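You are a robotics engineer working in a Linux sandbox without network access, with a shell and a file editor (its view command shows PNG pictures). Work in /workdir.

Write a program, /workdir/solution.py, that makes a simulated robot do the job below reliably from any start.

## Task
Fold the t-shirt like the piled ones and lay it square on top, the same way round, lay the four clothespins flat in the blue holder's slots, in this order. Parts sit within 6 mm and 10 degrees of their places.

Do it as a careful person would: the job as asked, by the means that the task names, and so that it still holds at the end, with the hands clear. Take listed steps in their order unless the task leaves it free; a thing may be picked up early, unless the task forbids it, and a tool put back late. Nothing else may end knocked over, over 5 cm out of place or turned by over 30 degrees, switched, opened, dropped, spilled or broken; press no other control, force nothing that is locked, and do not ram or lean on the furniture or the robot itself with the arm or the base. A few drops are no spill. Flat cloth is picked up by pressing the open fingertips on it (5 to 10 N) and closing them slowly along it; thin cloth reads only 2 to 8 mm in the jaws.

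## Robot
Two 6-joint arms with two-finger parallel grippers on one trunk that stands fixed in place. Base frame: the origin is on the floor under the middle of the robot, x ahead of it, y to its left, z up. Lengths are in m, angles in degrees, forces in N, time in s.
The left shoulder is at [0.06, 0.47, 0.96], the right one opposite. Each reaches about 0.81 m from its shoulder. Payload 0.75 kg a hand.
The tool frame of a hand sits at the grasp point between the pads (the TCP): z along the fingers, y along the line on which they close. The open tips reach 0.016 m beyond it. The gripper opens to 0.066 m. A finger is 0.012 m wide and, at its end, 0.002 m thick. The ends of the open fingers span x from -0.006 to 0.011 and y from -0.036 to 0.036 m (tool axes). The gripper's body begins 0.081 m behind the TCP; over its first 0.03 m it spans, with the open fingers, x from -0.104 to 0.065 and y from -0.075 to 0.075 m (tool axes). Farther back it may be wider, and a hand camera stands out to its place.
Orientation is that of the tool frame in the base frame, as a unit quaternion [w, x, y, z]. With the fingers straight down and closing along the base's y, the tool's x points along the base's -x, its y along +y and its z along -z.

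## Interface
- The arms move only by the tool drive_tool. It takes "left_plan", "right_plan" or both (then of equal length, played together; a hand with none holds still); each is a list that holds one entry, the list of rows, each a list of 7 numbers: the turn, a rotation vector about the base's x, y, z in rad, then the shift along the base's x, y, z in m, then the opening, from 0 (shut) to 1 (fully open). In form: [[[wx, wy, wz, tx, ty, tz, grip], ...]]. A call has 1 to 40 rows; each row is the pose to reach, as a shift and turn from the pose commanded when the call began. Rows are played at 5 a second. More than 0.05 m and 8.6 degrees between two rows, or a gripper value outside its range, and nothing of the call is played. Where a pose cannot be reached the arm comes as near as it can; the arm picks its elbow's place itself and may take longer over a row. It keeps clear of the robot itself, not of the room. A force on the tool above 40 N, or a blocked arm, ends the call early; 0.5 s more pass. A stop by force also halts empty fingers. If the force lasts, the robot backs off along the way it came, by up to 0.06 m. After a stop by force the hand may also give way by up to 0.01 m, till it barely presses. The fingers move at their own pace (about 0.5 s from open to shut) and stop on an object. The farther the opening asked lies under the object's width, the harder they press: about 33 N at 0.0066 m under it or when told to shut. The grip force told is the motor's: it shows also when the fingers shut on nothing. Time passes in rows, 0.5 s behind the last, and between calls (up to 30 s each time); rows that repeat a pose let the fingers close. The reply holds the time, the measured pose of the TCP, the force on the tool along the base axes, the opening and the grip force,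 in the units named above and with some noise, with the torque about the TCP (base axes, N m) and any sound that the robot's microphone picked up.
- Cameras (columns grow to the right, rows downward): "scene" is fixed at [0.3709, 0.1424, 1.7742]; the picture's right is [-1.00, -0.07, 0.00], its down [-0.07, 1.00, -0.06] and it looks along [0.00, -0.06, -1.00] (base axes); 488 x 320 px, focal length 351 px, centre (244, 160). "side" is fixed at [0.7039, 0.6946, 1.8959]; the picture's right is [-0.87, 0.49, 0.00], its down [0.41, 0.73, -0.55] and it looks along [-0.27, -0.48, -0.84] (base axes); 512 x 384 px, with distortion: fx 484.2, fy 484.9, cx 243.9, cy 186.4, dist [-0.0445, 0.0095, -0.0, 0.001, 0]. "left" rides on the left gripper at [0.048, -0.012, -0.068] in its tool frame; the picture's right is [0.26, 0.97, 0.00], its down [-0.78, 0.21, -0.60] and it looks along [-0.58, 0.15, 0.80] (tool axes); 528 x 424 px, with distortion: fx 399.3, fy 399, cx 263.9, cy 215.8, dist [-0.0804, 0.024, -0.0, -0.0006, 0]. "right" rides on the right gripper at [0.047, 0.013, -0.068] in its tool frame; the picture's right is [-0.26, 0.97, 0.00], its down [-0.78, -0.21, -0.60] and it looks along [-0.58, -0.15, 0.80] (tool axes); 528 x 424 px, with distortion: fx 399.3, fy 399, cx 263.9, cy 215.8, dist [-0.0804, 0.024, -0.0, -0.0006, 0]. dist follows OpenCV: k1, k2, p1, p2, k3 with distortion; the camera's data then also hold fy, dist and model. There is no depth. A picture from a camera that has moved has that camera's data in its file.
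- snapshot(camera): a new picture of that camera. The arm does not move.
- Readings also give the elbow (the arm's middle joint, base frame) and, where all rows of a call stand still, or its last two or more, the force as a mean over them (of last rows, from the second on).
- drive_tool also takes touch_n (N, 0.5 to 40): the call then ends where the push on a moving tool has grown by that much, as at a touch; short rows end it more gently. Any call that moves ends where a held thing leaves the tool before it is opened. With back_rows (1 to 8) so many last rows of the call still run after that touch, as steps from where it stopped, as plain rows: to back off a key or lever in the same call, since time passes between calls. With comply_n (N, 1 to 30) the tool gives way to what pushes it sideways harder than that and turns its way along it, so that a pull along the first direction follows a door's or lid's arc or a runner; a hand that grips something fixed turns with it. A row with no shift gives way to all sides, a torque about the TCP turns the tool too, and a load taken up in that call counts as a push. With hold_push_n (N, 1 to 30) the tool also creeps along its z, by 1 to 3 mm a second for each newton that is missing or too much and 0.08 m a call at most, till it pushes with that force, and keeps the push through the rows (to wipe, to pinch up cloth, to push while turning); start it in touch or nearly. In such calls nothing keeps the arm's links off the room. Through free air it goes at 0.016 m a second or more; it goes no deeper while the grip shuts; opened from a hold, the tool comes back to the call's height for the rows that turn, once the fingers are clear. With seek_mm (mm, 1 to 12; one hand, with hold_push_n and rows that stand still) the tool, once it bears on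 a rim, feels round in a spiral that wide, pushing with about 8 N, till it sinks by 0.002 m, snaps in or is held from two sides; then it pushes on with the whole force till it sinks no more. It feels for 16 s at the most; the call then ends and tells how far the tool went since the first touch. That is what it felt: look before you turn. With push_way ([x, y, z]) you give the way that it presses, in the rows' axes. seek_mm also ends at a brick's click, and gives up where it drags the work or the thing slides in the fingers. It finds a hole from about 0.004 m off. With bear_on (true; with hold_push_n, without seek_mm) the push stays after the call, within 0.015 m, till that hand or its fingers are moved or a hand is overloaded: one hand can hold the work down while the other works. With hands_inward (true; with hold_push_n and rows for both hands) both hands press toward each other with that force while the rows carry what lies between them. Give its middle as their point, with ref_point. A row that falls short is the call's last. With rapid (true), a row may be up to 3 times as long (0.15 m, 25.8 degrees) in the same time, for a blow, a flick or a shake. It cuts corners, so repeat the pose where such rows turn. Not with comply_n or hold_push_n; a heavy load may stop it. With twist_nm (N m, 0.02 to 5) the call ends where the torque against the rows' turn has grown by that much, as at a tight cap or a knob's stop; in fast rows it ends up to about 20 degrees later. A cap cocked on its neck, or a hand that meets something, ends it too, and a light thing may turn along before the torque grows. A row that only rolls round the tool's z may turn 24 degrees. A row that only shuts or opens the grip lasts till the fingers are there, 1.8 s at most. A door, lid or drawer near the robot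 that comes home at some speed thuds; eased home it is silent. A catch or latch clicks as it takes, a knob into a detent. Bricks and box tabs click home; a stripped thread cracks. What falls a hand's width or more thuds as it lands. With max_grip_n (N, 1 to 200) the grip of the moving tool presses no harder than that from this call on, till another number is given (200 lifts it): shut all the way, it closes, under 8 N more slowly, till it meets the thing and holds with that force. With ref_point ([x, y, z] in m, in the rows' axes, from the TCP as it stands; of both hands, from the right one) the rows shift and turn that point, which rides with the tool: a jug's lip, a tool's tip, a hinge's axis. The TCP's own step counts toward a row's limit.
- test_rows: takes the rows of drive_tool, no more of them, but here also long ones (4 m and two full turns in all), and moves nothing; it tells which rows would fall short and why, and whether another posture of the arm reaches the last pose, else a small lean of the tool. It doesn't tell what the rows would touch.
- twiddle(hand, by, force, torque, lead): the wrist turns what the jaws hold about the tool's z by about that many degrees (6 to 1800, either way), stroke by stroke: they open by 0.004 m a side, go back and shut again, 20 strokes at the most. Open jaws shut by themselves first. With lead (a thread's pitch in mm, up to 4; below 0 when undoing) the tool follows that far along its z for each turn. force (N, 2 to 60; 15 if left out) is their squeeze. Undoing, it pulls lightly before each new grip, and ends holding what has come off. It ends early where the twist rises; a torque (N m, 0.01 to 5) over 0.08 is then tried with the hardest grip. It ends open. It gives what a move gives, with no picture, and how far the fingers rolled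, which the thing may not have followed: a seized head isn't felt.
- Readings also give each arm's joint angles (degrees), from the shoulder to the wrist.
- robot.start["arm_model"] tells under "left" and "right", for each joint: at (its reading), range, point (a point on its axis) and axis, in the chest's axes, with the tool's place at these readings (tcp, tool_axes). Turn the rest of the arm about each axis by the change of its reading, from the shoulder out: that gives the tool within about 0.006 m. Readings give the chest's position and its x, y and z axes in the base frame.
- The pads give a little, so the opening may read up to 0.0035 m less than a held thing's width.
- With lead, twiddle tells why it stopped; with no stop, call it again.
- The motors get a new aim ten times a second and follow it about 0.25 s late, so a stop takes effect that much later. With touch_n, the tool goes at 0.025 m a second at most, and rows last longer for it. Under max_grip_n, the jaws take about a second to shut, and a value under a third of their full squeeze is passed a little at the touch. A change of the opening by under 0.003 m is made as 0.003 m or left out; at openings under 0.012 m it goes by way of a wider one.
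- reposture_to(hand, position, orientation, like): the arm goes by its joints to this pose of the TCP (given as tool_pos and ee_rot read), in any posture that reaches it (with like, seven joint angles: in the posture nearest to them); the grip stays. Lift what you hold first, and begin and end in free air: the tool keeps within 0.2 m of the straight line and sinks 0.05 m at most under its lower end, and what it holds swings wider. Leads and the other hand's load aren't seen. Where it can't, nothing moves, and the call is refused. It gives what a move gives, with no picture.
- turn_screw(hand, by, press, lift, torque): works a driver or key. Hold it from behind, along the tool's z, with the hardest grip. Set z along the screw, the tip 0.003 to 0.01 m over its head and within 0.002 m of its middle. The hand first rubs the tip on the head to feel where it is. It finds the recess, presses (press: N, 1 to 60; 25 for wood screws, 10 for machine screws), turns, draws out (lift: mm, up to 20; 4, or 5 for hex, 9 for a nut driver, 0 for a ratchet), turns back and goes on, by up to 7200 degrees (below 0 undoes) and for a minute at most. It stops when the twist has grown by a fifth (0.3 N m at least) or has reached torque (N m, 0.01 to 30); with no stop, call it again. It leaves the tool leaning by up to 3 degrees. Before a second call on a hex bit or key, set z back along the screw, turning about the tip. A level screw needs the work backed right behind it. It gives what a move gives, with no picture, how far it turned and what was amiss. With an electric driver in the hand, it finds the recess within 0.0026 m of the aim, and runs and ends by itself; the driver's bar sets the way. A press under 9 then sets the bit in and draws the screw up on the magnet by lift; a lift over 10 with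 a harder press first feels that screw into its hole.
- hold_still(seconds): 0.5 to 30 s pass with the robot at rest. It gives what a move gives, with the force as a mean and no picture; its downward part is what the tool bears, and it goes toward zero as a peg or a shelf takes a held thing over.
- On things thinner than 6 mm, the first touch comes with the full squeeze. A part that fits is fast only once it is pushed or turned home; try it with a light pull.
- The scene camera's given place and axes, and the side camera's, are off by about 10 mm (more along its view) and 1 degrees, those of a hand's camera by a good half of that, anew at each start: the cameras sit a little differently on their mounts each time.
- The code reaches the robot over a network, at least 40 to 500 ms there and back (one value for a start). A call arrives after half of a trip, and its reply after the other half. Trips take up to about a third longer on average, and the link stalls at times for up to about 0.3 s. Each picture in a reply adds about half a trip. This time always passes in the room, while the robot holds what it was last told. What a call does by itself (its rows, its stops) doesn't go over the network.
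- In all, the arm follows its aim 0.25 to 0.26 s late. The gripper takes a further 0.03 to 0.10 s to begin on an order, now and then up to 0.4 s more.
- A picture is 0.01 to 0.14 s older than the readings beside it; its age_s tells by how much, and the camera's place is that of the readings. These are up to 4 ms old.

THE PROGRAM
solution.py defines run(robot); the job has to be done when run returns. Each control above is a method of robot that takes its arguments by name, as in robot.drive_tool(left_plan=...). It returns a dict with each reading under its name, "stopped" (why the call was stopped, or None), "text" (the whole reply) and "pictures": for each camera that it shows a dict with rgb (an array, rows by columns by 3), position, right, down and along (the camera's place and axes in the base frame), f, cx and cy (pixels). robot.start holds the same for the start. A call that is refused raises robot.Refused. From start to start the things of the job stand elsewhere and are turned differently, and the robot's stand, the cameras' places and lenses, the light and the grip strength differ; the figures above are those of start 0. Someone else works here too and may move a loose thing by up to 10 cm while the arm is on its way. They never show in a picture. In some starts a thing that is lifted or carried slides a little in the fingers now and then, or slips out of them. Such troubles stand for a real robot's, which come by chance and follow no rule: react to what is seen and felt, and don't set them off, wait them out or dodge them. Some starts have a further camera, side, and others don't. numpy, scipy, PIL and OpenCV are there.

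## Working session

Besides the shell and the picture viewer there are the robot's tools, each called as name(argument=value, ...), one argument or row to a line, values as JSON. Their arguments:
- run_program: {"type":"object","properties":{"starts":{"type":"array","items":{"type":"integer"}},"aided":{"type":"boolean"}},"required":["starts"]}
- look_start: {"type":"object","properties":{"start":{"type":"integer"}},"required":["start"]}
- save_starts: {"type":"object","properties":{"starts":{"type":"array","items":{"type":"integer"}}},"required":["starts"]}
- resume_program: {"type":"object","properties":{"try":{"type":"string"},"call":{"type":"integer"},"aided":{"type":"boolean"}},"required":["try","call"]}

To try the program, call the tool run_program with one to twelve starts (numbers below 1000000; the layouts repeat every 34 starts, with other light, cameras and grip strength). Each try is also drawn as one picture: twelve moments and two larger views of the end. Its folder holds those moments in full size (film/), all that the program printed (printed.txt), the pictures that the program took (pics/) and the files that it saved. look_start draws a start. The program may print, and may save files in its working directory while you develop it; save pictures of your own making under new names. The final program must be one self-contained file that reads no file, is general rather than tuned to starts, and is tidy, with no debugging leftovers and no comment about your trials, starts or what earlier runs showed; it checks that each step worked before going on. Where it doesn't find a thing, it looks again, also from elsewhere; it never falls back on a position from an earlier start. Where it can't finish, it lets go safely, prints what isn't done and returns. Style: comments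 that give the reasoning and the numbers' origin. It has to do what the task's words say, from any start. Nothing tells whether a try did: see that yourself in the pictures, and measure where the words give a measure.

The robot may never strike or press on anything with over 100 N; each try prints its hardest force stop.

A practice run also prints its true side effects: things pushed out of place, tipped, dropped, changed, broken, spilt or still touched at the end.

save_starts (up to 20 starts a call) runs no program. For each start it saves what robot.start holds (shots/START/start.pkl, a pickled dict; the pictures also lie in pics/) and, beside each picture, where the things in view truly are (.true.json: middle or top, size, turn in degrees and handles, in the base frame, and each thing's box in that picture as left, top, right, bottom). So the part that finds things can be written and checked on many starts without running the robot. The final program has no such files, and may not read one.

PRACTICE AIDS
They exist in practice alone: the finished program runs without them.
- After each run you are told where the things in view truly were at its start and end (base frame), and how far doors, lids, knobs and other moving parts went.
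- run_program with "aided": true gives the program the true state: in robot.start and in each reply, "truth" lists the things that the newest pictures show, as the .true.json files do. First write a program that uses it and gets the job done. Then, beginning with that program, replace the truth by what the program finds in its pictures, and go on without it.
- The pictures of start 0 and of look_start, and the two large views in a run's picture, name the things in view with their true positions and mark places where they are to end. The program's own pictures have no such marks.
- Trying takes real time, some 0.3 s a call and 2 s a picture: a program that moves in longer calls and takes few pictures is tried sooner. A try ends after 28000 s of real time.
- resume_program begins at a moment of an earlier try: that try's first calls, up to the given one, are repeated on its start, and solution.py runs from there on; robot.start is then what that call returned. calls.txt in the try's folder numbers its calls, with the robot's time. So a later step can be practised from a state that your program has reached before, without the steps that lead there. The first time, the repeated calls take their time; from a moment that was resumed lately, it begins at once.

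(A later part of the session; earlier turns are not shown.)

```bash
cd /workdir; cat dev/f7_cloth.py
```

```text
# ---------------------------------------------------------------- handling cloth

# A kind of pinch: how wide the jaws come down, how far they tilt so that the outer finger is on the
# table when the inner one is on the cloth, how thick that is, and how far the hand moves in as they
# shut, so that the inner finger does not drag the top layer out.
Pinch = namedtuple("Pinch", "gap tilt thickness sweep")
EDGE_PINCH = Pinch(0.028, 6, 0.003, 0.001)
HEM_PINCH = Pinch(0.032, 8, 0.008, 0.005)
BUNDLE_PINCH = Pinch(0.054, 19, 0.022, 0.018)
OUTSIDE = 0.008                        # the outer finger comes down this far off the cloth
TRIES = 4

# Where to pinch: a point on an edge, the heading into the cloth, the hand's yaw, the kind, and its lean along the edge.
Grip = namedtuple("Grip", "edge inward yaw kind lean", defaults=[0])


def pressing(force):
    return {"hold_push_n": force, "push_way": [0, 0, -1]}


def holds_cloth(arm):
    return 0.001 < arm.gap < 0.016


def pinch_pose(arm, grip):
    """The jaws across an edge. For reach they lean along it, which keeps both fingertips down."""
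    spot = grip.edge + unit(grip.inward) * (grip.kind.gap / 2 - OUTSIDE)
    along, R = arm.easy_yaw(spot, grip.yaw), tool_axes(grip.yaw, grip.kind.tilt, grip.inward)
    leans = sorted(range(-40, 41), key=lambda lean: abs(lean - grip.lean))
    return arm.first_reachable([(spot, tipped(lean, along) @ R) for lean in leans])


def hover(arm, grip):
    """Come to a place from which the camera sees the edge just ahead of the fingertips."""
    spot, R = pinch_pose(arm, grip)
    arm.rise(0.07)
    arm.travel(spot - R[:, 2] * 0.1 + UP * 0.02, R, grip.kind.gap / FULL_GAP)
    arm.move([(spot - R[:, 2] * 0.07, R)])


def pinch(arm, grip):
    """From the hover, pinch up the cloth's edge where the camera sees it. True if it is held."""
    kind = grip.kind
    seen = arm.look().cloth_edge(grip.edge, grip.inward, max(kind.thickness / 2, RIM))
    spot, R = pinch_pose(arm, grip if seen is None else grip._replace(edge=seen))
    arm.lower(spot, R, [kind.thickness + 0.03, kind.thickness + 0.012, kind.thickness / 3 + 0.006])
    shutting = [[0, 0, 0, *unit(grip.inward) * kind.sweep * share, arm.grip * (1 - share)]
                for share in (0, 0, 0, 0.2, 0.4, 0.6, 0.8, 1, 1)]
    if not arm.send(shutting, max_grip_n=200, **pressing(6)) or arm.gap > 0.01:
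        arm.set_gap(0)
    return holds_cloth(arm)


def take_hold(grips):
    """Pinch with each arm at its grip. True if all of them hold."""
    for arm, grip in grips.items():
        hover(arm, grip)
    for arm, grip in grips.items():
        for _ in range(TRIES):
            if pinch(arm, grip):
                break
            arm.set_gap(grip.kind.gap)
            hover(arm, grip)
        else:
            return False
    return True


def carry(arms, stations, pace=0.7):
    """Take held cloth through stations, each a list of the arms' poses. False if it slipped out."""
    for _ in range(4):
        move(dict(zip(arms, zip(*stations))), pace=pace)
        if not all(map(holds_cloth, arms)):
            return False
        if all(np.linalg.norm(arm.tip - tip) < 0.006 for arm, (tip, _) in zip(arms, stations[-1])):
            break
        # The call ended early, or the arms sag: go on from the nearest station.
        at = np.argmin([np.linalg.norm(poses[0][0] - arms[0].tip) for poses in stations])
        stations = stations[min(at + 1, len(stations) - 1):]
    return True


def flipped(frame, held, u, height, flip):
    """Where a point (u, v) of a cloth's end comes to when that end is at (u, height) and flipped forward by an angle."""
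    return frame(u + held[0] * np.cos(np.radians(flip)), held[1], height - held[0] * np.sin(np.radians(flip)))


def let_go(ways, gap):
    """Open the jaws with the lower finger staying put, then draw each hand out along its way and up."""
    move({arm: [(arm.tip + UP * abs(arm.axes[2, 1]) * (gap - arm.gap) / 2, arm.axes)] for arm in ways}, gap / FULL_GAP)
    for arm in ways:
        if arm.gap < gap - 0.005:
            arm.set_gap(gap)
    move({arm: [arm.reaching(arm.tip + way * out + UP * up, arm.axes) for out, up in ((1, 0.009), (1.5, 0.07))]
          for arm, way in ways.items()}, pace=0.5)


def slide(arm, stations, thickness, push=4):
    """Press the open fingertips on the cloth at the first frame and take it through the others.

    The fingers grip the cloth better than the table does, so a light push is enough.
    """
    lean = next((lean for lean in range(41)
                 if all(arm.spare(at.origin, tool_axes(at.yaw, lean)) > 0.02 for at in stations)), 40)
    first, R = stations[0], tool_axes(stations[0].yaw, lean)
    arm.rise(0.1)
    arm.travel(first(0, 0, 0.1), R, 1.0)
    arm.lower(first.origin, R, [thickness + 0.03, thickness])
    arm.send([[0] * 6 + [1]] * 6, **pressing(push))
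    offset, way = arm.tip - first.origin, []
    for a, b in zip(stations, stations[1:]):
        steps = int(max(apart(a.origin, b.origin) / 0.024, abs(b.yaw - a.yaw) / 6)) + 1
        way += [(a.origin + (b.origin - a.origin) * share + offset, tool_axes(a.yaw + (b.yaw - a.yaw) * share, lean))
                for share in np.linspace(0, 1, steps + 1)[1:]]
    arm.move(way, **pressing(push))
    arm.rise(0.1)


# ---------------------------------------------------------------- folding the shirt

CREASE = 0.093                         # the side creases lie half the pile's width from the middle line
HALF_WIDTH, NAPE = 0.166, np.array([0.434, 0.0])
CUFF, CUFF_YAW = np.array([0.296, 0.2325]), 32     # the middle of the left cuff's edge, and that edge's heading
HALF_FOLDED = np.array([*SHIRT[SHIRT[:, 1] < CREASE], (0.424, CREASE), (0.0, CREASE)])
STRIP = mirrored([(0.0, 0.092), (0.424, 0.096), (0.438, 0.067), (0.449, 0.054), (0.436, 0.026), (0.434, 0.0)])
SKEW = 15
RUN_UP = 0.025                         # the fingertips come down this far short of the pile that they are to push
Push = namedtuple("Push", "arm touch way axes gap")    # `touch` is where they meet it, from its middle
GRIP_U = 0.07                          # the finished shirt is held this far ahead of its middle, at the shoulders


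class Folding:
    """The shirt lies face down with its collar far; the piled ones lie face up with their collars far.

    So its sides and then its hem are folded onto its back, the bundle is turned round on the table, and
    two hands flip it end over end onto the pile. Only the left arm reaches the flat shirt and only the
    right one the pile's far end, so both are slid to where the next step can reach them.
    """

    def __init__(self, left, right, scene):
        self.left, self.right, self.scene = left, right, scene
        self.hands, self.sides = [left, right], {left: 1, right: -1}
        self.home = scene.pile
        # The table ends 0.04 m before the hem, and the trunk keeps the hands beyond x = 0.26.
        self.near = max(0.31, min(scene.shirt(0, v)[0] for v in (-HALF_WIDTH, HALF_WIDTH)))
        self.strip_place = Frame(self.near, max(0.155, max(self.home(u, v)[1] for u, v in PILE) + CREASE + 0.02), 0)
        # Turned a little to the left, the bundle leaves the left wrist room to roll through the flip.
        self.flip_place = self.strip_place.shifted(0.12, 0, 180 + 12)

    def fold_and_lay(self):
        self.fold_side(self.scene.shirt, 1)
        shirt = self.bring_in_right_cuff(self.scene.shirt)
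        self.fold_side(shirt, -1)
        bundle = self.turn_round(self.fold_hem(*self.bring_in_strip(shirt)))
        self.bring_in_pile()
        self.lay_on_pile(bundle)

    def view(self, spot, distance, yaw, lean=-15):
        self.left.rise(0.1)
        return self.left.view(spot, distance, yaw, lean).without(self.scene.pile, PILE, PILE_TOP)

    def measure(self, frame, polygon, height, spots, **how):
        """Fit an outline near a frame to views of some spots in it."""
        pictures = [self.view(frame(*spot), 0.38, wrap(frame.yaw, 180) - 10) for spot in spots]
        middle = (polygon.min(0) + polygon.max(0)) / 2
        fitted = fit_outline(pictures, "cloth", frame.shifted(*middle), polygon - middle, [height], gate=0.08, **how)
        return fitted, pictures

    def fold_side(self, shirt, side):
        """Fold a sleeve (side 1: the left one, -1: the right) onto the back; the shirt's side follows it."""
        left, cuff, guess = self.left, CUFF * [1, side], shirt
        if V["corner"]:
            cu, cdu, cdv = V["corner"]
            if not take_hold({left: Grip(shirt(cu, side * HALF_WIDTH), shirt.yaw - side * 90, shirt.yaw, EDGE_PINCH)}):
                raise Unfinished("a corner of the hem could not be pinched")
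            self.lay_over(shirt(cu + cdu, side * (2 * CREASE - HALF_WIDTH + cdv), 0.02), shirt.yaw + side * 90, side, 0.25)
            mark(self, "corner", shirt)
            guess = shirt.shifted(-0.02, -side * 0.005)
        picture = self.view(guess(*cuff), 0.22, shirt.yaw + side * CUFF_YAW, 0)
        seen = fit_outline([picture], "cloth", guess.shifted(*cuff), SHIRT - cuff, [RIM], gate=0.045, reach=0.085)
        if not take_hold({left: Grip(seen.origin, seen.yaw + side * (CUFF_YAW - 90), seen.yaw + side * CUFF_YAW, EDGE_PINCH)}):
            raise Unfinished("a cuff could not be pinched")
        # The cuff's mirror image in the crease, but 0.04 m nearer the collar: that pulls the hem's corner over too.
        end = shirt(cuff[0] + V["du"], side * (2 * CREASE - CUFF[1] + V["dv"]), 0.022 - 0.004 * side)
        self.lay_over(end, shirt.yaw + side * (90 - CUFF_YAW), side, V["arc"])
        mark(self, "cuff", shirt)
        self.tuck_side(shirt, side)

    def lay_over(self, end, pointing, side, arc):
        """Take the held edge over in a low arc and let it go, the fingers pointing along the cloth that trails
        from them. A high arc would drag the lower layer."""
        left = self.left
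        start, R, R_end = left.tip, left.axes, tool_axes(pointing - side * 90, 45, pointing)
        way = [(start + (end - start) * (1 - np.cos(a)) / 2 + UP * apart(start, end) * arc * np.sin(a),
                blend(R, R_end, a / np.pi)) for a in np.linspace(0, np.pi, 13)[1:]]
        carry([left], [[left.reaching(*pose)] for pose in way], 1.0)
        let_go({left: unit(pointing) * -0.025}, 0.015)

    def tuck_side(self, shirt, side):
        """Fold in the hem's corner if it has stayed outside the crease."""
        for _ in range(TRIES):
            picture = self.view(shirt(0.07, side * 0.09), 0.36, shirt.yaw)
            rim = shirt.local(picture.on_plane(picture.rim("cloth"), TABLE + 0.006)) * [1, side]
            rim = rim[(abs(rim[:, 0] - 0.05) < 0.1) & (rim[:, 1] > CREASE + 0.022) & (rim[:, 1] < 0.22)]
            if len(rim) < 20:
                return
            u, v = rim[rim[:, 1].argmax()]
            if take_hold({self.left: Grip(shirt(u + 0.008, side * (v - 0.004)), shirt.yaw - side * 90, shirt.yaw, EDGE_PINCH)}):
                # The flap lies taut when the corner is at its mirror image in the crease.
                self.lay_over(shirt(0.012, side * (2 * CREASE - HALF_WIDTH + 0.01), 0.02), shirt.yaw + side * 90, side, 0.25)

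    def bring_in_right_cuff(self, shirt):
        """Slide the half-folded shirt left till its right cuff is in reach and clear of the pile."""
        def awkward(frame):
            cuff = frame(CUFF[0], -CUFF[1])
            return self.left.distance(cuff) > 0.665 or signed_distance(self.home.local([cuff]), PILE)[0] < 0.07

        shift = next((shift for shift in np.arange(0, 0.16, 0.01) if not awkward(shirt.shifted(0, shift))), 0.16)
        if shift > 0.015:
            slide(self.left, [shirt.shifted(0.22, 0.06 + v, -90) for v in (0, shift)], 0.012)
            shirt = shirt.shifted(0, shift)
        fitted, _ = self.measure(shirt, HALF_FOLDED, RIM, [(0.07, -0.07), (0.28, -0.1)])
        return fitted.shifted(*-(HALF_FOLDED.min(0) + HALF_FOLDED.max(0)) / 2)

    def strip_ends(self, strip):
        """Frames at the hem and at the nape of the folded strip, which may be bent."""
        whole, pictures = self.measure(strip, STRIP, 0.007, [(0.05, 0), (0.3, 0)])
        strip = whole.shifted(-STRIP[:, 0].max() / 2, 0)
        return [fit_outline(pictures, "cloth", strip.shifted(*end), STRIP - end, [0.007], gate=0.04, reach=0.17,
                            stretch=(0, stretch)) for end, stretch in ((np.zeros(2), 0.15), (NAPE, 0.05))]

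    def bring_in_strip(self, strip):
        """Walk the strip to where both hands reach its hem. Returns the frames of its ends.

        Pressed at its middle it would kink. Pressed 0.12 m from an end, it swings about a point
        0.07 m from the other end, with a third of the bending. So its ends are swung in turn.
        """
        place = self.strip_place
        for _ in range(2 * TRIES):
            steps = np.ceil(abs(place.local(strip(0.22, 0))[1]) / V["walk"])
            goal = between(strip, place, 1 / max(steps, 1))
            pivot = strip(0.37, 0)
            swung = frame_at(pivot, strip.yaw + wrap(heading_of(pivot - goal(0.1, 0)) - strip.yaw)).shifted(-0.37, 0)
            slide(self.left, [at.shifted(0.12, 0, -90) for at in (strip, swung)], 0.012, 6)
            slide(self.left, [at.shifted(0.31, 0, -45) for at in (swung, goal)], 0.014, 6)
            hem, nape = self.strip_ends(goal)
            strip = frame_at(hem.origin, heading_of(nape.origin - hem.origin))
            if self.right.distance(strip(0.2, -0.07)) < 0.76 and apart(hem.origin, place.origin) < 0.04:
                break
        return hem, nape

    def fold_hem(self, hem, nape):
        """Fold the hem up to the collar. Returns about where the bundle then lies."""
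        half = -hem.outline[0, 1] - V["inset"]
        if not take_hold({arm: Grip(hem(0, side * half), hem.yaw, hem.yaw - side * 90, HEM_PINCH, 35)
                          for arm, side in self.sides.items()}):
            raise Unfinished("the hem could not be pinched with both hands")
        strip = top = frame_at(nape.origin, heading_of(nape.origin - hem.origin)).shifted(-NAPE[0], 0)
        held = {arm: strip.local(arm.tip) + [0, side * V["pull"]] for arm, side in self.sides.items()}
        # Lifting the hem draws the collar in by as much, which brings it within the right arm's reach.
        while top.origin[0] > max(0.29, self.near - 0.07) and self.right.distance(top(0.21, -half)) > 0.72:
            top = top.shifted(-0.005, 0)
        self.carry_hem(held, strip, top)
        let_go({arm: top.u * V["sweep"] for arm in self.hands}, 0.025)
        self.right.park()
        return top.shifted(0.155, 0)

    def carry_hem(self, held, strip, top):
        def poses(frame, *where):
            return [arm.reaching(flipped(frame, held[arm], *where), tool_axes(frame.yaw - side * 90, 35))
                    for arm, side in self.sides.items()]

        shares, lift = np.linspace(0, 1, 13)[1:], V["lift"]
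        rise = [poses(between(strip, top, share), 0, 0.012 + (lift - 0.012) * share, 90 * share) for share in shares]
        ramp = [poses(top, V["advance"] * share, 0.03 + (lift - 0.03) * (1 - share ** V["power"]), 90 + 90 * share)
                for share in shares]
        ok = carry(self.hands, rise)
        mark(self, "top", top)
        if not ok or not carry(self.hands, ramp):
            raise Unfinished("the hem slipped out of the fingers")
        mark(self, "down", top)

    def measure_bundle(self, bundle):
        spots = [(-0.04 * np.sign(np.cos(np.radians(bundle.yaw))), 0)]
        return self.measure(bundle, PILE, 0.012, spots, stretch=(0.1, 0.1))[0]

    def turn_round(self, bundle):
        """Turn the bundle on the table till its open end faces the robot. Returns its frame."""
        goal = self.flip_place
        for _ in range(TRIES):
            bundle = self.measure_bundle(bundle)
            swing = wrap(goal.yaw - bundle.yaw - 90) + 90
            if abs(swing) < 12 and apart(bundle.origin, goal.origin) < 0.025:
                break
            start = frame_at(bundle.origin, -45 - swing / 2)
            swing *= 1.05                                      # the cloth slips by about this much under the fingers
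            way = [start, frame_at(goal.origin, start.yaw + swing)]
            if abs(swing) > 45:        # its corners swing wide: keep them from the table's edge and from the pins
                way[1:1] = [frame_at(goal.origin + [0.02, 0.06, 0], start.yaw + swing * share) for share in (0.05, 0.95)]
            slide(self.left, way, 0.02, 8)
            bundle = goal
        self.left.park()
        return bundle

    def laying_place(self):
        """The place nearest the pile's own where both hands reach its far end, clear of the holder and the bundle."""
        home = self.home
        places = home.grid(0.26, 0.01).reshape(-1, 3)
        cost = np.linalg.norm(places - home.origin, axis=1)
        for arm, side in self.sides.items():
            grips = places + home(GRIP_U, side * 0.07) - home.origin
            cost += 10 * np.maximum(np.linalg.norm((grips - SHOULDER[arm.side])[:, :2], axis=1) - V["reach"], 0)
        for frame, polygon in ((self.scene.holder, HOLDER), (self.flip_place, PILE)):
            cost += 10 * np.maximum(0.02 - signed_distance(places[:, :2], touching(home, frame, polygon)), 0)
        return frame_at(places[cost.argmin()], home.yaw)

    def bring_in_pile(self):
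        """Slide the pile to the laying place by a press on its top, as near its middle as the arm reaches."""
        right, goal = self.right, self.laying_place()
        for _ in range(TRIES):
            pile = self.scene.measure_pile()
            if apart(goal.origin, pile.origin) < 0.02:
                return
            yaw = right.away((pile.origin + goal.origin) / 2)
            beyond = max(right.distance(goal.origin), right.distance(pile.origin), 0.71) - 0.71
            slide(right, [frame_at(at.origin, yaw).shifted(-beyond, 0) for at in (pile, goal)], PILE_TOP, V["pile_push"])
            self.scene.pile = frame_at(goal.origin, pile.yaw)

    def lay_on_pile(self, bundle):
        """Take the bundle by its shoulders, hang it, and lay it face up on the pile."""
        self.right.park()
        bundle = self.measure_bundle(bundle)
        (fold, _), (collar, half) = bundle.outline.min(0), bundle.outline.max(0)
        ahead = collar - V["back"]
        shoulders = bundle.shifted(ahead, 0, 180)
        if not take_hold({arm: Grip(shoulders(0, side * half), shoulders.yaw - side * (90 - SKEW),
                                    shoulders.yaw + 180 + side * SKEW, Pinch(*V["kind"])) for arm, side in self.sides.items()}):
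            raise Unfinished("the folded shirt could not be pinched with both hands")
        held = {arm: shoulders.local(arm.tip) + [0, side * V["spread"]] for arm, side in self.sides.items()}
        self.carry_bundle(held, shoulders, ahead - fold, ahead + V["extra"])

    def carry_bundle(self, held, shoulders, drop, end):
        def poses(frame, u, height, flip, lean):
            """Each hand rolls to follow the flip."""
            return [arm.reaching(flipped(frame, held[arm], u, height, flip),
                                 tool_axes(frame.yaw + 180 + side * max(flip, SKEW), lean, frame.yaw - side * 65))
                    for arm, side in self.sides.items()]

        shares, pile = np.linspace(0, 1, 13)[1:], self.scene.pile
        run, low = drop + V["short"], PILE_TOP + V["low"]
        hung, touch = shoulders.shifted(0.06, 0), pile.shifted(end - run, 0)
        lift = [poses(shoulders, 0.06 * share, 0.025 + 0.235 * share, 90 * share, 22 + 16 * share) for share in shares]
        lift += [poses(between(hung, touch, share), 0, 0.26, 90, 38) for share in shares[2::3]]
        ramp = [poses(touch, run * share, low + (PILE_TOP + drop - low) * (1 - share ** V["lay"]),
                      90 + 90 * share ** 1.5, 38 + 7 * share) for share in [0, *shares]]
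        ok = carry(self.hands, lift)
        mark(self, "hung", pile)
        if not ok or not all(carry(self.hands, part) for part in (ramp[:1], ramp[1:7], ramp[7:])):
            raise Unfinished("the shirt slipped out of the fingers")
        mark(self, "laid", pile)
        let_go({arm: pile.v * side * V["out"] for arm, side in self.sides.items()}, 0.035)
        for arm in self.hands:
            arm.rise(0.16)

    def pushes(self, pile):
        """The ways to push the pile from the side that it is to move away from.

        The open fingertips straddle the line through its middle, which keeps it from turning. They meet
        the lower shirt at half its height, and lean so that the hand stays clear of the upper ones.
        """
        rim = np.concatenate([np.linspace(a, b, int(apart(a, b) / 0.003) + 1, endpoint=False)
                              for a, b in zip(PILE, np.roll(PILE, -1, 0))])
        rim = pile(rim[:, :1], rim[:, 1:], 0.011) - pile.origin
        # A tilt adds reach. These keep both fingertips within 6 mm of one height.
        for k, arm, (gap, tilt) in product(range(0, len(rim), 4), self.hands, ((FULL_GAP, 10), (0.03, 24))):
            other = next(point for point in np.roll(rim, -k, 0) if apart(point, rim[k]) > gap)
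            touch, facing = (rim[k] + other) / 2, heading_of(other - rim[k]) + 90
            way, ends = unit(heading_of(-touch)), np.array([pile.origin, self.home.origin]) + touch
            # More than 32 degrees off square, the fingertips would slip along the edge.
            if way @ (ends[1] - ends[0]) > 0 and way @ unit(facing) > 0.85 and abs(wrap(facing - arm.away(ends[1]))) < 150:
                choice = [tipped(tilt * sign, facing + 90) @ tool_axes(facing, lean) for sign in (0, -1, 1) for lean in (30, 18, 42)]
                yield Push(arm, touch, way, max(choice, key=lambda R: min(*arm.spare(ends, R), 0.03)), gap)

    def next_push(self, pile):
        """The first of up to four pushes that bring the pile nearest to its place, and its length; or None.

        Each hand reaches only some pushes, so the straight way may be a dead end.
        """
        step, best = 0.005, None
        places = frame_at(pile.origin, 0).grid(0.24, step)
        here = (len(places) // 2,) * 2
        free = np.linalg.norm(places - pile.origin, axis=-1) < 0.23
        for thing in [(self.scene.holder, HOLDER)] + [(pin, PIN) for pin in self.scene.loose]:
            clearance = signed_distance(places.reshape(-1, 3)[:, :2], touching(pile, *thing)).reshape(free.shape)
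            free &= clearance >= min(clearance[here] - 0.003, 0.005)
        pushes = [(push, free & (push.arm.spare(places + push.touch, push.axes) > 0.005)) for push in self.pushes(pile)]
        cost = np.maximum(np.linalg.norm(places - self.home.origin, axis=-1), 0.003)
        for _ in range(4):
            before = cost
            for push, able in pushes:
                after = before + (0.005 if push.gap == FULL_GAP else 0.008)    # it has to gain this much; narrow jaws steer worse
                going = able & (push.arm.spare(places + push.touch - push.way * RUN_UP, push.axes) > 0)
                for cells in range(1, 40):
                    back = -np.round(cells * push.way[:2]).astype(int)
                    going = going & np.roll(able, back, (0, 1))
                    then = np.where(going, np.roll(after, back, (0, 1)), np.inf)
                    if then[here] < cost[here]:
                        best = push, cells * step
                    cost = np.minimum(cost, then)
        return best

    def return_pile(self):
        """Push the pile back to its place from the side: a press on its top would drag the laid shirt off."""
        for _ in range(2 * TRIES):
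            pile = self.scene.measure_pile((0.012, 0.055))
            off = apart(pile.origin, self.home.origin)
            mark(self, "pile", pile)
            best = off > 0.015 and self.next_push(pile)
            if not best:
                break
            (arm, touch, way, R, gap), length = best
            start, first = pile.origin + touch - way * RUN_UP, pile.origin + touch
            if arm is self.left:
                self.right.park()
            arm.travel(*arm.reaching(start - way * 0.04 + UP * 0.15, R), gap / FULL_GAP)
            arm.move([arm.reaching(start - R[:, 2] * 0.05, R)])
            arm.lower(start, R, [0.012, 0.0])
            for tip in np.linspace(first, first + way * length, int(length / 0.05) + 2)[1:]:
                arm.move([(tip, R)], pace=0.35)
            arm.move([(tip - way * RUN_UP, R), arm.reaching(tip - way * RUN_UP - R[:, 2] * 0.07, R)])
            self.scene.pile = frame_at(pile.origin + way * length, pile.yaw)
            if arm is self.left:
                arm.park()
        if off > 0.04:
            raise Unfinished("no hand reaches to push it farther")

    def work_areas(self):
        """Convex polygons that the cloth and the pile will sweep."""
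        strip = [self.strip_place(u, v) for u in (-0.06, 0.46) for v in (-0.125, 0.2)]
        bundle = [self.flip_place(u, v) for u in (-0.12, 0.12) for v in (-0.11, 0.11)]
        way = [frame(u, v) for frame in (self.laying_place(), self.home) for u in (-0.135, 0.11) for v in (-0.1, 0.1)]
        return [hull(strip), hull(bundle), hull(way)]


def touching(pile, frame, polygon):
    """The polygon of places for the pile's middle at which it would touch another thing."""
    return hull([frame(*a) - pile(*b) + pile.origin for a in polygon for b in PILE])
```

```bash
cd /workdir; cat dev/hooks.py dev/vars.py dev/y6.py dev/dbg.py; cat rect.py show.py crop.py
```

```text
JOB = {}
def staged(cls, name, tag):
    f = getattr(cls, name)
    def g(self, *a):
        stage(tag if isinstance(tag, str) else tag(*a)); JOB[cls.__name__] = self; return f(self, *a)
    setattr(cls, name, g)
for n, t in dict(fold_side=lambda s, side: 'L' if side > 0 else 'R', bring_in_right_cuff='D', bring_in_strip='W', fold_hem='H', turn_round='T', bring_in_pile='M', lay_on_pile='Y').items(): staged(Folding, n, t)
staged(Scene, '__init__', 'S'); staged(Pins, 'clear_away', 'K'); staged(Pins, 'fill_holder', 'P')
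def true_piles():
    return [tf(t).shifted(0, 0, 90) for t in sorted(thing('folded orange t-shirt'), key=lambda t: -t['centre'][2])]
def beauty(job, tag):
    R, P = job.right, job.scene.pile; stage(tag)
    R.view(P(-0.02, 0, 0.06), 0.36, P.yaw, -22); T = true_piles()
    if T: T = Frame(*T[0].origin[:2], wrap(T[0].yaw, 180)); report(T, tag); log('  centre', err(frame_at(thing('orange t-shirt')[0]['centre'], 0), T)[:2], 'pile', err(T, job.home), 'believed', err(P, T), 'lower', [err(t, T, 180) for t in true_piles()[1:]])
    if tag == 'E': R.view(P(0, 0, 0.06), 0.27, P.yaw + 5, 45); R.rise(0.2); R.view(P(0, 0, 0.06), 0.27, P.yaw + 75, 45); R.rise(0.2)
_ret = Folding.return_pile
def return_pile(self):
    beauty(self, 'E'); stage('B')
    try: _ret(self)
    finally: beauty(self, 'F')
Folding.return_pile = return_pile
_next = Folding.next_push
def next_push(self, pile):
    b = _next(self, pile); log('  push', b and (b[0].arm.side, round(heading_of(b[0].way)), b[0].gap, b[0].axes[:, 2].round(2), b[1])); return b
Folding.next_push = next_push
def mark(job, tag, F):
    robot = job.right.robot
    if tag == 'holder':
        F, empty, astray = F; HT = thing('blue holder')
        if HT: HT = tf(HT[0]); log('holder', err(F, HT, 180), len(empty), [err(p, HT.shifted(0, 0, 90), 180) for p in astray], 'true', [(*err(tf(t), HT.shifted(0, 0, 90), 180), round((t['centre'][2] - TABLE) * 1000), t['tilt']) for t in thing('clothespin') if apart(t['centre'], HT.origin) < 0.08])
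    elif tag == 'pile': log('pile', err(F, job.home), [err(t, F, 180) for t in true_piles()])
    elif isinstance(job, Folding):
        name = STAGE[0] + tag; fixed(robot, 'side', name)
        if not thing('orange t-shirt'): fixed(robot, 'scene', name + 's')
        report(F, name)
        if tag not in ('corner', 'cuff'): show(job.left, tag, F); show(job.right, tag, F)
_pinch = pinch
def pinch(arm, grip):
    ok = _pinch(arm, grip); show(arm, f'pinch {ok}', frame_at(grip.edge, grip.inward)); return ok
_edge = Picture.cloth_edge
def cloth_edge(self, near, inward, h):
    e = _edge(self, near, inward, h); log('  edge', None if e is None else round(1000 * frame_at(near, inward).local(e)[0], 1)); return e
Picture.cloth_edge = cloth_edge
_fit = fit_outline
def fit_outline(ps, kind, frame, polygon, *a, **k):
    f = _fit(ps, kind, frame, polygon, *a, **k)
    if kind == 'cloth': log('  fit', err(f, frame), (np.ptp(f.outline, axis=0) * 1000).round(), round(f.support, 2), f.origin[:2].round(3), round(f.yaw, 1))
    return f
fit_outline.__defaults__ = None
_pick = Pins.pick
def pick(self, pin, *a):
    m = _pick(self, pin, *a); log('pick', pin.origin[:2].round(3), m and (round(m[0] * 1000, 1), round(m[1])), self.right.gap); return m
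Pins.pick = pick
_run = run
@guarded
def run(robot):
    V.update(VARIANTS.get(start_id(robot), {})); log(VARIANTS.get(start_id(robot))); stage('C'); _run(robot)
V = dict(corner=(0.02, 0.0, 0.02), du=0.02, dv=0.02, arc=0.25, walk=0.12, pull=0.002, sweep=0.022, power=1.4, inset=0.022, lift=0.262, advance=0.218,
         reach=0.745, pile_push=14, back=0.05, kind=(0.054, 19, 0.022, 0.018), spread=0.008, extra=0.012, short=0.03, low=0.03, lay=1.4, out=0.03)
VARIANTS = {3: dict(lift=0.27, advance=0.23), 7: dict(du=0.035, inset=0.03, pile_push=20), 8: dict(du=0.005, inset=0.015, pile_push=20), 9: dict(corner=(0.02, -0.01, 0.01), extra=0.02),
            19: dict(corner=(0.05, 0, 0.02), low=0.02), 20: dict(corner=(0.02, 0, 0.03), dv=0.03, lay=1.1), 24: dict(corner=(0.02, 0, 0.01), du=0.035, dv=0.01, inset=0.03, pull=0.006),
            25: dict(corner=(0.05, -0.015, 0.015), du=0.03, power=1.1, pile_push=10), 28: dict(corner=None, du=0.01), 14: dict(corner=None, du=-0.005), 2: dict(corner=None, du=0.043, arc=0.35),
            30: dict(corner=(0.012, 0, 0.02), arc=0.33, back=0.06)}
import pickle, time, traceback
LOG = open('log.txt', 'w')
np.set_printoptions(suppress=True, linewidth=170, precision=4, legacy='1.25')
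def log(*a): print(*a, file=LOG, flush=True)
TRUTH = [None]; COUNT = [0]; JOINTS = []
def thing(name):
    return [t for t in TRUTH[0] or [] if t['name'] == name]
def true_frame(truth):
    sh = [t for t in truth if t['name'] == 'orange t-shirt'][0]
    oc = np.array(sh['own_corners']); o = (oc[0] + oc[1]) / 2
    return Frame(o[0], o[1], heading_of(np.array(sh['neck']) - o))
def err(a, b, per=360):
    return None if a is None or b is None else (*(b.local(a.origin) * 1000).round(1).tolist(), float(round(wrap(a.yaw - b.yaw, per), 1)))
def tf(t): return Frame(*t['centre'][:2], t['yaw'])
def report(S, tag):
    sh = thing('orange t-shirt')
    if not sh: return
    sh = sh[0]
    log('>>', tag, [tuple(int(round(1000 * x)) for x in [*S.local(np.array(p)), p[2] - TABLE]) for p in sh['own_corners'] + [sh['neck']]], sh['lies_open'], round((sh['top_z'] - TABLE) * 1000))
def keep(p, tag, at=None):
    pic = dict(rgb=p.rgb, f=p.K[0, 0], fy=p.K[1, 1], cx=p.K[0, 2], cy=p.K[1, 2], dist=p.dist, position=p.place, right=p.axes[:, 0], down=p.axes[:, 1], along=p.axes[:, 2])
    pickle.dump(dict(pic=pic, truth=TRUTH[0], at=at, extra={k: v for k, v in vars(p).items() if k not in ('rgb', 'kinds', 'pins')}), open(f'{tag}.pkl', 'wb'))
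    return p
def fixed(robot, cam, tag):
    if cam not in robot.start['pictures']: cam = 'scene'
    r = robot.snapshot(camera=cam); TRUTH[0] = r.get('truth'); return keep(Picture(r['pictures'][cam]), tag)
def show(arm, tag, S=None):
    r = arm.reading; tip = arm.tip
    if S is not None: tip = np.r_[S.local(tip), tip[2] - TABLE]
    log(f"{tag} t={r['clock']} {arm.side[0]} tip={(tip*1000).round(1)} z={arm.axes[:,2].round(2)} q={np.degrees(arm.joints).round()} F={arm.force} gap={arm.gap} {(r.get('stopped') or '')[:70]}")
STAGE = ['s']
def stage(name): STAGE[0] = name; COUNT[0] = 0; log('==', name)
_look = Arm.look
def look(self):
    p = _look(self); TRUTH[0] = self.reading.get('truth'); tag = f'{STAGE[0]}{COUNT[0]}'; COUNT[0] += 1
    log('  pic', tag, self.side); return keep(p, tag, p.on_plane([[264, 130]], TABLE)[0])
Arm.look = look
_move = move
def move(ways, *a, **k):
    before = {arm: (arm.joints, arm.slack.copy(), arm.tip) for arm in ways}
    ok = _move(ways, *a, **k)
    for arm, way in ways.items():
        miss = np.linalg.norm(arm.tip - way[-1][0]); text = arm.reading['text'].split('\n')
        goal = inverse(arm.side, *way[-1], arm.joints + arm.offsets) - arm.offsets
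        JOINTS.append(dict(side=arm.side, q0=before[arm][0], s0=before[arm][1], goal=goal, q=arm.joints, s=arm.slack.copy(), n=len(way), opt=k, ok=ok, d=way[-1][0] - before[arm][2], miss=arm.tip - way[-1][0], F=arm.force))
        if miss > 0.02 or not ok: log('   SHORT', arm.side, round(miss, 3), way[-1][0].round(3), (arm.reading['stopped'] or '')[:90], [l[:5] + l[55:170] for l in text if 'short' in l][:1])
    return ok
def guarded(job):
    def run(robot):
        try: job(robot)
        except Exception as e: log(traceback.format_exc()); print('ERR', repr(e)[:200])
        pickle.dump(JOINTS, open('joints.pkl', 'wb'))
    return run
"""rect.py run tag[,tag] [starts]: pictures rectified round the true shirt (or picture middle), 2 cm grid ticks; env Z, H(half), RES, C, YAW"""
exec(open('off.py').read())
run,tags=sys.argv[1],sys.argv[2].split(',')
dirs=[f'runs/{run}_start{s}' for s in sys.argv[3:]] or sorted(glob.glob(f'runs/{run}_*'))
E=lambda k,d: float(os.environ.get(k,d)); res,H,Z=E('RES',0.001),E('H',0.15),E('Z',0.015); W=E('W',H); ims=[]
for d in dirs:
  for tag in tags:
    if not os.path.exists(f'{d}/{tag}.pkl'): ims.append(np.zeros((10,10,3),np.uint8)); continue
    D=pickle.load(open(f'{d}/{tag}.pkl','rb')); p=Picture(D['pic']); p.truth=D['truth'] or []
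    sh=things(p,'orange t-shirt'); pl=things(p,'folded orange t-shirt')
    F=frame_at(sh[0]['centre'] if sh else D['at'],E('YAW',0))
    if os.environ.get('PILE') and pl: F=Frame(*pl[0]['centre'][:2],wrap(pl[0]['yaw']+90))
    u=np.arange(H,-H,-res); v=np.arange(W,-W,-res); im=p.sample(p.rgb,F(u[:,None,None],v[:,None],Z)).clip(0,255).astype(np.uint8)
    px=lambda q:(int((W-q[1])/res),int((H-q[0])/res))
    for a in np.arange(-.3,.301,.05):
      for b in np.arange(-.3,.301,.05): cv2.circle(im,px((a,b)),1,(255,255,255),-1)
    if os.environ.get('PILE'): cv2.rectangle(im,px((.1145,.0945)),px((-.1145,-.0945)),(0,255,255),1)
    if sh:
      for q,c in zip(sh[0]['own_corners'][:2]+[sh[0]['neck']],[(255,0,0),(0,0,255),(0,255,0)]): cv2.circle(im,px(F.local(np.array(q))),3,c,1)
    cv2.putText(im,d.split('start')[1]+' '+tag+(f" {round((sh[0]['top_z']-TABLE)*1000)}" if sh else ''),(3,14),0,0.5,(255,0,255),1); ims.append(im)
mont(ims,int(E('C',6)),'pics/a.png')
"""show.py run tag[,tag..] [starts..]: rectified views around the shirt"""
from scipy.spatial.transform import Rotation as Rot
import sys,glob,pickle,os,numpy as np,cv2
exec(open('dev/cam.py').read())
from mont import mont
run,tags=sys.argv[1],sys.argv[2].split(',')
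dirs=[f'runs/{run}_start{s}' for s in sys.argv[3:]] or sorted(glob.glob(f'runs/{run}_*'))
res=float(os.environ.get('RES',0.0015)); W=float(os.environ.get('W',0.29)); L=float(os.environ.get('L',0.27)); Z=float(os.environ.get('Z',0.745))
ims=[]
for d in dirs:
  for tag in tags:
    f=f'{d}/{tag}.pkl'
    if not os.path.exists(f): ims.append(np.zeros((10,10,3),np.uint8)); continue
    D=pickle.load(open(f,'rb'))
    if os.environ.get('RAW'):
        im=cv2.resize(D['pic']['rgb'],None,fx=float(os.environ['RAW']),fy=float(os.environ['RAW']),interpolation=cv2.INTER_AREA)
    else:
        sh=[t for t in D['truth'] or [] if t['name']=='orange t-shirt']
        c=sh[0]['centre'] if sh else D.get('at',[0.53,0.28])
        im=ortho(D['pic'],Z,(c[0]-L,c[0]+L),(c[1]-W,c[1]+W),res)
    cv2.putText(im,d.split('start')[1]+' '+tag,(3,14),0,0.5,(255,0,255),1); ims.append(im)
mont(ims,int(os.environ.get('C',4)),'pics/a.png')
"""crop.py run tags starts.. : crops of fixed-camera pictures around the shirt (env H half size px, K zoom, C cols)"""
import pickle,cv2,numpy as np,sys,os,glob
from mont import mont
run,tags=sys.argv[1],sys.argv[2].split(','); H=int(os.environ.get('H',80)); K=float(os.environ.get('K',1.5)); ims=[]
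for d in [f'runs/{run}_start{s}' for s in sys.argv[3:]] or sorted(glob.glob(f'runs/{run}_*')):
  for tag in tags:
    if not os.path.exists(f'{d}/{tag}.pkl'): ims.append(np.zeros((10,10,3),np.uint8)); continue
    D=pickle.load(open(f'{d}/{tag}.pkl','rb')); p=D['pic']; sh=[t for t in D['truth'] or [] if t['name']=='orange t-shirt']
    c=np.array(sh[0]['centre'] if sh else [0.62,-0.12,0.85])-p['position']; z=c@p['along']
    x,y=int(p['cx']+p['f']*(c@p['right'])/z),int(p['cy']+p['f']*(c@p['down'])/z); x=min(max(x,0),500)+300; y=min(max(y,0),400)+300
    im=cv2.resize(cv2.copyMakeBorder(p['rgb'],300,400,300,400,0)[y-H:y+H,x-H:x+H],None,fx=K,fy=K,interpolation=cv2.INTER_CUBIC)
    cv2.putText(im,d.split('start')[1]+' '+tag,(3,14),0,0.5,(255,0,255),1); ims.append(im)
mont(ims,int(os.environ.get('C',5)),'pics/a.png')
```

```bash
cd /workdir; PILE=1 H=0.17 W=0.16 RES=0.001 Z=0.05 C=6 python3 rect.py 027 E0 2 3 7 8 9 14 19 20 24 25 28 30; cp pics/a.png pics/b.png; C=6 RAW=0.55 python3 show.py 027 E1,E2 2 3 8 14 30 9; for s in 2 3 7 8 9 14 19 20 24 25 28 30; do echo "-- $s"; grep -E "^>> (Lcuff|Rcuff|Hdown|Yhung|Ylaid|E|F) |centre" runs/027_start$s/log.txt | cut -c1-170; done
```

```text
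-- 2
>> Lcuff [(5, -162, 2), (63, 152, 2), (363, -58, 14), (354, -245, 2), (430, 2, 2)] 0.8 25
>> Rcuff [(10, -27, 8), (20, 31, 18), (352, -69, 9), (358, 57, 20), (436, -12, 2)] 0.52 26
>> Hdown [(180, -33, 37), (193, 35, 39), (195, -53, 3), (185, 70, 7), (272, 11, 2)] 0.28 48
>> Yhung [(-127, 35, 256), (-143, -25, 238), (-133, 57, 192), (-127, -47, 192), (-185, 1, 252)] 0.09 281
>> Ylaid [(97, 59, 68), (73, -28, 64), (27, 45, 59), (18, -51, 51), (115, 7, 58)] 0.25 95
>> E [(97, 52, 43), (70, -22, 53), (25, 50, 60), (16, -49, 51), (115, 12, 45)] 0.27 81
  centre (-2.2, 12.0) pile (-82.9, 68.3, 2.0) believed (-3.2, 1.4, -0.7) lower [(10.0, 2.2, -2.0)]
>> F [(97, 51, 43), (69, -23, 53), (25, 50, 60), (16, -50, 51), (116, 10, 45)] 0.27 80
  centre (-2.2, 12.0) pile (-0.2, -0.4, 2.0) believed (3.9, 4.4, -0.8) lower [(10.0, 2.2, -3.0)]
-- 3
>> Lcuff [(-7, -162, 2), (2, 25, 7), (349, -45, 15), (343, -245, 2), (421, 10, 2)] 0.77 26
>> Rcuff [(20, -43, 15), (14, 17, 7), (359, -58, 8), (340, 34, 26), (432, -9, 2)] 0.53 30
>> Hdown [(229, -44, 45), (214, 36, 26), (196, -52, 5), (168, 41, 16), (263, 6, 2)] 0.29 47
>> Yhung [(-151, 25, 251), (-138, -41, 242), (-130, 30, 171), (-116, -31, 176), (-192, -6, 237)] 0.09 274
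>> Ylaid [(95, 49, 80), (77, -43, 67), (12, 26, 55), (0, -20, 46), (96, 6, 59)] 0.25 93
>> E [(101, 46, 50), (79, -29, 54), (13, 31, 54), (3, -17, 46), (106, 7, 52)] 0.26 83
  centre (-0.9, 4.4) pile (-15.6, 86.0, -1.8) believed (2.1, 3.1, 0.7) lower [(11.8, 9.3, -2.0)]
>> F [(102, 45, 50), (79, -31, 53), (13, 29, 53), (3, -18, 46), (107, 4, 52)] 0.26 82
  centre (-0.2, 2.2) pile (4.3, -14.1, 4.2) believed (3.5, 4.0, -2.1) lower [(10.3, 4.6, -3.0)]
-- 7
>> Lcuff [(-9, -155, 2), (11, 15, 13), (365, -37, 11), (337, -244, 1), (423, 9, 2)] 0.76 29
>> Rcuff [(9, -4, 15), (17, 2, 14), (367, -48, 7), (368, 36, 20), (427, -7, 2)] 0.49 29
>> Hdown [(214, -17, 35), (191, 6, 36), (217, -46, 6), (206, 37, 20), (273, 4, 2)] 0.29 49
>> Yhung [(-88, 106, 1), (-53, 133, 2), (-106, 15, 176), (-114, 26, 157), (-179, 15, 242)] 0.21 282
>> Ylaid [(-88, 105, 2), (-43, 132, 3), (48, 23, 43), (-14, 48, 43), (115, 25, 89)] 0.33 106
>> E [(-85, 107, 2), (-41, 132, 3), (49, 24, 42), (-12, 49, 43), (121, 17, 37)] 0.36 75
  centre (-27.0, 49.1) pile (-144.6, 136.6, 0.4) believed (1.0, 0.2, -0.6) lower [(13.7, 5.6, -3.0)]
>> F [(-102, 115, 1), (-57, 151, 5), (46, 33, 42), (-11, 55, 43), (115, 34, 43)] 0.35 74
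  centre (-38.4, 57.7) pile (15.6, -12.8, -21.6) believed (-1.9, 1.0, -3.2) lower [(3.7, -2.1, -5.0)]
-- 8
>> Lcuff [(-10, -153, 2), (8, 37, 16), (330, -46, 15), (337, -246, 2), (423, 8, 2)] 0.79 25
>> Rcuff [(20, -33, 16), (12, 15, 17), (337, -56, 13), (333, 43, 19), (429, -6, 2)] 0.54 28
>> Hdown [(210, -28, 37), (194, 43, 42), (170, -47, 10), (161, 54, 10), (260, 9, 2)] 0.29 49
>> Yhung [(-147, 32, 243), (-141, -30, 255), (-128, 42, 176), (-120, -35, 192), (-172, -17, 249)] 0.1 276
>> Ylaid [(86, 43, 76), (102, -47, 79), (3, 38, 64), (4, -23, 54), (111, 0, 78)] 0.25 102
>> E [(93, 41, 57), (98, -15, 51), (-2, 37, 52), (4, -24, 55), (110, 2, 43)] 0.26 86
  centre (2.7, 4.7) pile (-103.8, 128.3, -1.9) believed (1.7, -1.1, -0.1) lower [(12.3, 8.4, -3.0)]
>> F [(95, 39, 56), (100, -17, 51), (0, 37, 52), (5, -25, 55), (113, 1, 43)] 0.26 85
  centre (4.1, 4.1) pile (-18.0, -8.5, 4.1) believed (6.5, 5.0, -1.3) lower [(13.3, 12.1, -4.0)]
-- 9
>> Lcuff [(-7, -174, 2), (9, 17, 10), (358, -34, 9), (345, -238, 2), (411, 19, 2)] 0.75 38
>> Rcuff [(2, -29, 20), (23, 7, 10), (348, -60, 5), (347, 42, 10), (415, -22, 2)] 0.49 33
>> Hdown [(199, -21, 45), (200, 20, 21), (216, -47, 5), (192, 54, 9), (273, 4, 2)] 0.29 46
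>> Yhung [(-92, 29, 218), (-40, 82, 43), (-86, 1, 159), (-75, -2, 136), (-170, -6, 228)] 0.14 274
>> Ylaid [(67, 53, 43), (-35, 98, 12), (28, -11, 43), (-11, 10, 43), (118, 12, 43)] 0.28 96
>> E [(68, 53, 43), (-34, 100, 12), (29, -10, 43), (-10, 12, 42), (116, 11, 43)] 0.28 94
  centre (-14.0, 19.8) pile (-18.6, 35.1, -0.2) believed (0.8, 1.8, 0.0) lower [(11.2, 4.4, -3.0)]
>> F [(69, 52, 43), (-31, 101, 12), (29, -9, 43), (-10, 12, 42), (117, 11, 43)] 0.28 93
  centre (-14.0, 19.6) pile (0.7, 3.0, 2.8) believed (2.6, 8.7, -3.3) lower [(12.8, 6.7, -2.0)]
-- 14
>> Lcuff [(6, -165, 2), (-4, 101, 6), (313, -58, 16), (352, -241, 2), (432, 14, 2)] 0.81 23
>> Rcuff [(-1, -110, 11), (13, 27, 7), (314, -76, 11), (309, 59, 23), (435, -12, 2)] 0.54 25
>> Hdown [(237, -32, 50), (214, 42, 20), (157, -75, 7), (143, 62, 11), (269, 2, 2)] 0.27 53
>> Yhung [(-143, 19, 250), (-136, -34, 237), (-159, 76, 167), (-135, -51, 159), (-171, -10, 251)] 0.09 278
>> Ylaid [(99, 56, 62), (-27, -56, 49), (7, 59, 67), (-16, -21, 58), (109, 13, 75)] 0.21 98
>> E [(100, 43, 53), (-30, -52, 51), (6, 67, 71), (-17, -18, 58), (102, 11, 43)] 0.22 97
  centre (-9.2, 20.2) pile (-100.3, 102.4, -0.9) believed (1.4, 3.9, 0.3) lower [(12.2, -1.7, -2.0)]
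>> F [(102, 40, 52), (-30, -53, 52), (9, 66, 71), (-17, -19, 58), (105, 6, 43)] 0.22 96
  centre (-7.4, 19.2) pile (6.9, 3.6, 13.1) believed (3.4, 6.8, -1.9) lower [(9.5, 9.8, -3.0)]
-- 19
>> Lcuff [(-5, -162, 2), (3, 19, 16), (344, -48, 13), (345, -243, 2), (420, 11, 2)] 0.77 24
>> Rcuff [(18, -38, 17), (11, 2, 19), (345, -59, 11), (351, 33, 18), (424, -7, 2)] 0.5 36
>> Hdown [(203, -37, 47), (194, 42, 24), (213, -44, 7), (208, 49, 16), (289, 16, 2)] 0.31 53
>> Yhung [(-56, 172, 11), (-10, 136, 11), (-108, 2, 161), (-136, 20, 145), (-197, -2, 224)] 0.27 281
>> Ylaid [(-59, 169, 11), (-12, 134, 10), (42, -58, 42), (31, 54, 42), (133, -1, 57)] 0.36 92
>> E [(-58, 170, 12), (-11, 136, 9), (41, -58, 43), (34, 56, 42), (125, -3, 26)] 0.37 78
  centre (-19.1, 45.7) pile (-47.4, 101.7, 1.0) believed (0.3, 1.5, -0.5) lower [(8.8, 2.6, -3.0)]
>> F [(-99, 175, 10), (-43, 149, 10), (40, -59, 43), (31, 76, 43), (120, 20, 40)] 0.39 73
  centre (-36.1, 59.9) pile (29.9, -23.4, 2.0) believed (-5.4, 32.0, -15.8) lower [(7.1, 3.3, -3.0)]
-- 20
>> Lcuff [(-2, -179, 2), (-1, 48, 15), (357, -32, 9), (351, -236, 2), (413, 22, 2)] 0.77 29
>> Rcuff [(11, -42, 7), (21, 59, 14), (364, -47, 17), (351, 19, 20), (429, -12, 2)] 0.52 35
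>> Hdown [(206, -36, 51), (186, 76, 17), (221, -40, 17), (202, 26, 19), (284, 1, 2)] 0.31 51
>> Yhung [(-104, 195, 16), (-38, 139, 3), (-111, -2, 165), (-107, 60, 122), (-178, -1, 230)] 0.25 281
>> Ylaid [(-105, 195, 15), (-36, 143, 12), (11, -21, 43), (-16, 59, 57), (123, 12, 52)] 0.37 92
>> E [(-101, 197, 15), (-33, 145, 11), (14, -19, 43), (-14, 63, 57), (121, 11, 31)] 0.38 85
  centre (-28.7, 39.0) pile (-61.7, 107.8, 0.5) believed (3.9, 2.1, -0.0) lower [(11.1, 3.6, -3.0)]
>> F [(-100, 207, 16), (-23, 154, 10), (14, -18, 43), (-14, 67, 57), (120, 10, 34)] 0.39 82
  centre (-30.2, 44.8) pile (26.5, -0.5, 3.5) believed (5.9, 8.3, -0.8) lower [(9.8, 9.2, -2.0)]
-- 24
>> Lcuff [(-8, -167, 2), (10, 16, 16), (363, -51, 21), (342, -242, 2), (416, 13, 2)] 0.73 35
>> Rcuff [(7, -5, 7), (17, 6, 16), (366, -65, 13), (364, 46, 18), (423, -4, 2)] 0.45 34
>> Hdown [(201, 5, 46), (188, 15, 10), (220, -60, 10), (207, 49, 14), (273, 3, 2)] 0.26 48
>> Yhung [(-54, 192, 10), (-48, 141, 6), (-101, -1, 145), (-118, 31, 132), (-169, -6, 246)] 0.24 277
>> Ylaid [(-53, 192, 10), (-47, 142, 6), (15, -44, 43), (-19, 36, 42), (115, 7, 53)] 0.35 90
>> E [(-55, 191, 11), (-49, 141, 6), (14, -45, 42), (-21, 36, 42), (109, 5, 43)] 0.36 80
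  centre (-34.0, 43.5) pile (-11.7, 53.1, 0.2) believed (-1.5, -0.7, 0.2) lower [(12.4, 5.1, -2.0)]
>> F [(-90, 222, 8), (-72, 180, 5), (14, -45, 42), (-24, 48, 46), (107, 17, 43)] 0.38 79
  centre (-39.1, 59.2) pile (8.0, -12.3, 3.2) believed (-2.6, 9.4, 1.7) lower [(12.9, 6.5, -2.0)]
-- 25
>> Lcuff [(-7, -173, 2), (5, 0, 15), (359, -49, 15), (346, -241, 2), (414, 16, 2)] 0.73 34
>> Rcuff [(10, -38, 20), (24, -10, 14), (363, -72, 11), (365, 28, 11), (425, -18, 2)] 0.46 32
>> Hdown [(175, -18, 59), (184, 22, 26), (227, -43, 11), (215, 56, 12), (282, 19, 2)] 0.28 59
>> Yhung [(-90, 116, 2), (-45, 147, 2), (-92, -11, 160), (-112, 21, 146), (-180, -3, 224)] 0.2 272
>> Ylaid [(-90, 117, 2), (-41, 149, 6), (11, -52, 54), (-20, 14, 48), (117, 21, 57)] 0.32 95
>> E [(-91, 118, 1), (-42, 150, 6), (9, -51, 54), (-20, 15, 47), (116, 25, 43)] 0.33 81
  centre (-30.0, 49.0) pile (-120.8, 114.6, -1.1) believed (-0.3, 1.7, 0.3) lower [(13.0, 1.0, -2.0)]
>> F [(-92, 116, 1), (-60, 158, 4), (1, -47, 53), (-6, 31, 49), (113, 25, 43)] 0.34 77
  centre (-33.0, 57.0) pile (-6.8, 4.5, -1.1) believed (1.4, 7.2, 2.3) lower [(10.0, -3.0, -3.0)]
-- 28
>> Lcuff [(6, -168, 2), (3, 83, 7), (337, -52, 16), (354, -242, 2), (432, 14, 2)] 0.8 26
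>> Rcuff [(5, -98, 6), (9, 73, 6), (332, -45, 25), (348, 39, 15), (434, -10, 2)] 0.54 43
>> Hdown [(195, -48, 57), (188, 74, 30), (184, -34, 9), (189, 48, 8), (281, 5, 2)] 0.29 57
>> Yhung [(-127, 47, 250), (-112, 168, 18), (-115, 14, 150), (-83, 18, 137), (-186, -4, 245)] 0.14 281
>> Ylaid [(88, 60, 55), (-99, 162, 14), (2, -19, 42), (-13, 39, 42), (126, 13, 78)] 0.29 100
>> E [(86, 46, 45), (-103, 162, 14), (-2, -18, 43), (-16, 39, 42), (122, 11, 40)] 0.3 89
  centre (-20.0, 27.7) pile (-87.3, 109.4, -1.8) believed (-3.2, 0.4, -0.2) lower [(10.0, -0.3, -2.0)]
>> F [(86, 46, 45), (-82, 140, 9), (-2, -18, 42), (-15, 39, 42), (121, 9, 40)] 0.3 88
  centre (-20.5, 28.3) pile (24.8, 6.6, -2.8) believed (-8.4, 7.4, -5.3) lower [(5.6, 4.5, 0.0)]
-- 30
>> Lcuff [(-10, -155, 2), (7, 28, 12), (348, -44, 11), (337, -246, 2), (424, 6, 2)] 0.79 37
>> Rcuff [(5, -27, 15), (4, 8, 13), (345, -55, 8), (355, 38, 21), (422, -9, 2)] 0.52 35
>> Hdown [(201, -18, 47), (216, 36, 18), (194, -48, 4), (199, 46, 9), (267, 3, 2)] 0.28 50
>> Yhung [(-158, 13, 239), (-144, -21, 250), (-132, 49, 206), (-134, -36, 226), (-192, 1, 256)] 0.08 291
>> Ylaid [(90, 23, 73), (87, -29, 72), (37, 37, 58), (53, -32, 54), (116, 8, 72)] 0.24 97
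>> E [(110, 51, 50), (107, 13, 53), (50, 61, 58), (74, -5, 56), (127, 42, 35)] 0.24 82
  centre (21.5, 20.3) pile (-68.2, 25.1, 0.2) believed (-1.9, 0.2, -0.1) lower [(13.1, 1.4, -3.0)]
>> F [(122, 53, 47), (120, 15, 51), (63, 66, 57), (86, -4, 56), (139, 42, 32)] 0.25 81
  centre (32.1, 24.1) pile (8.3, 10.6, -2.8) believed (-2.8, 3.5, -2.0) lower [(0.1, 12.6, -7.0)]
```

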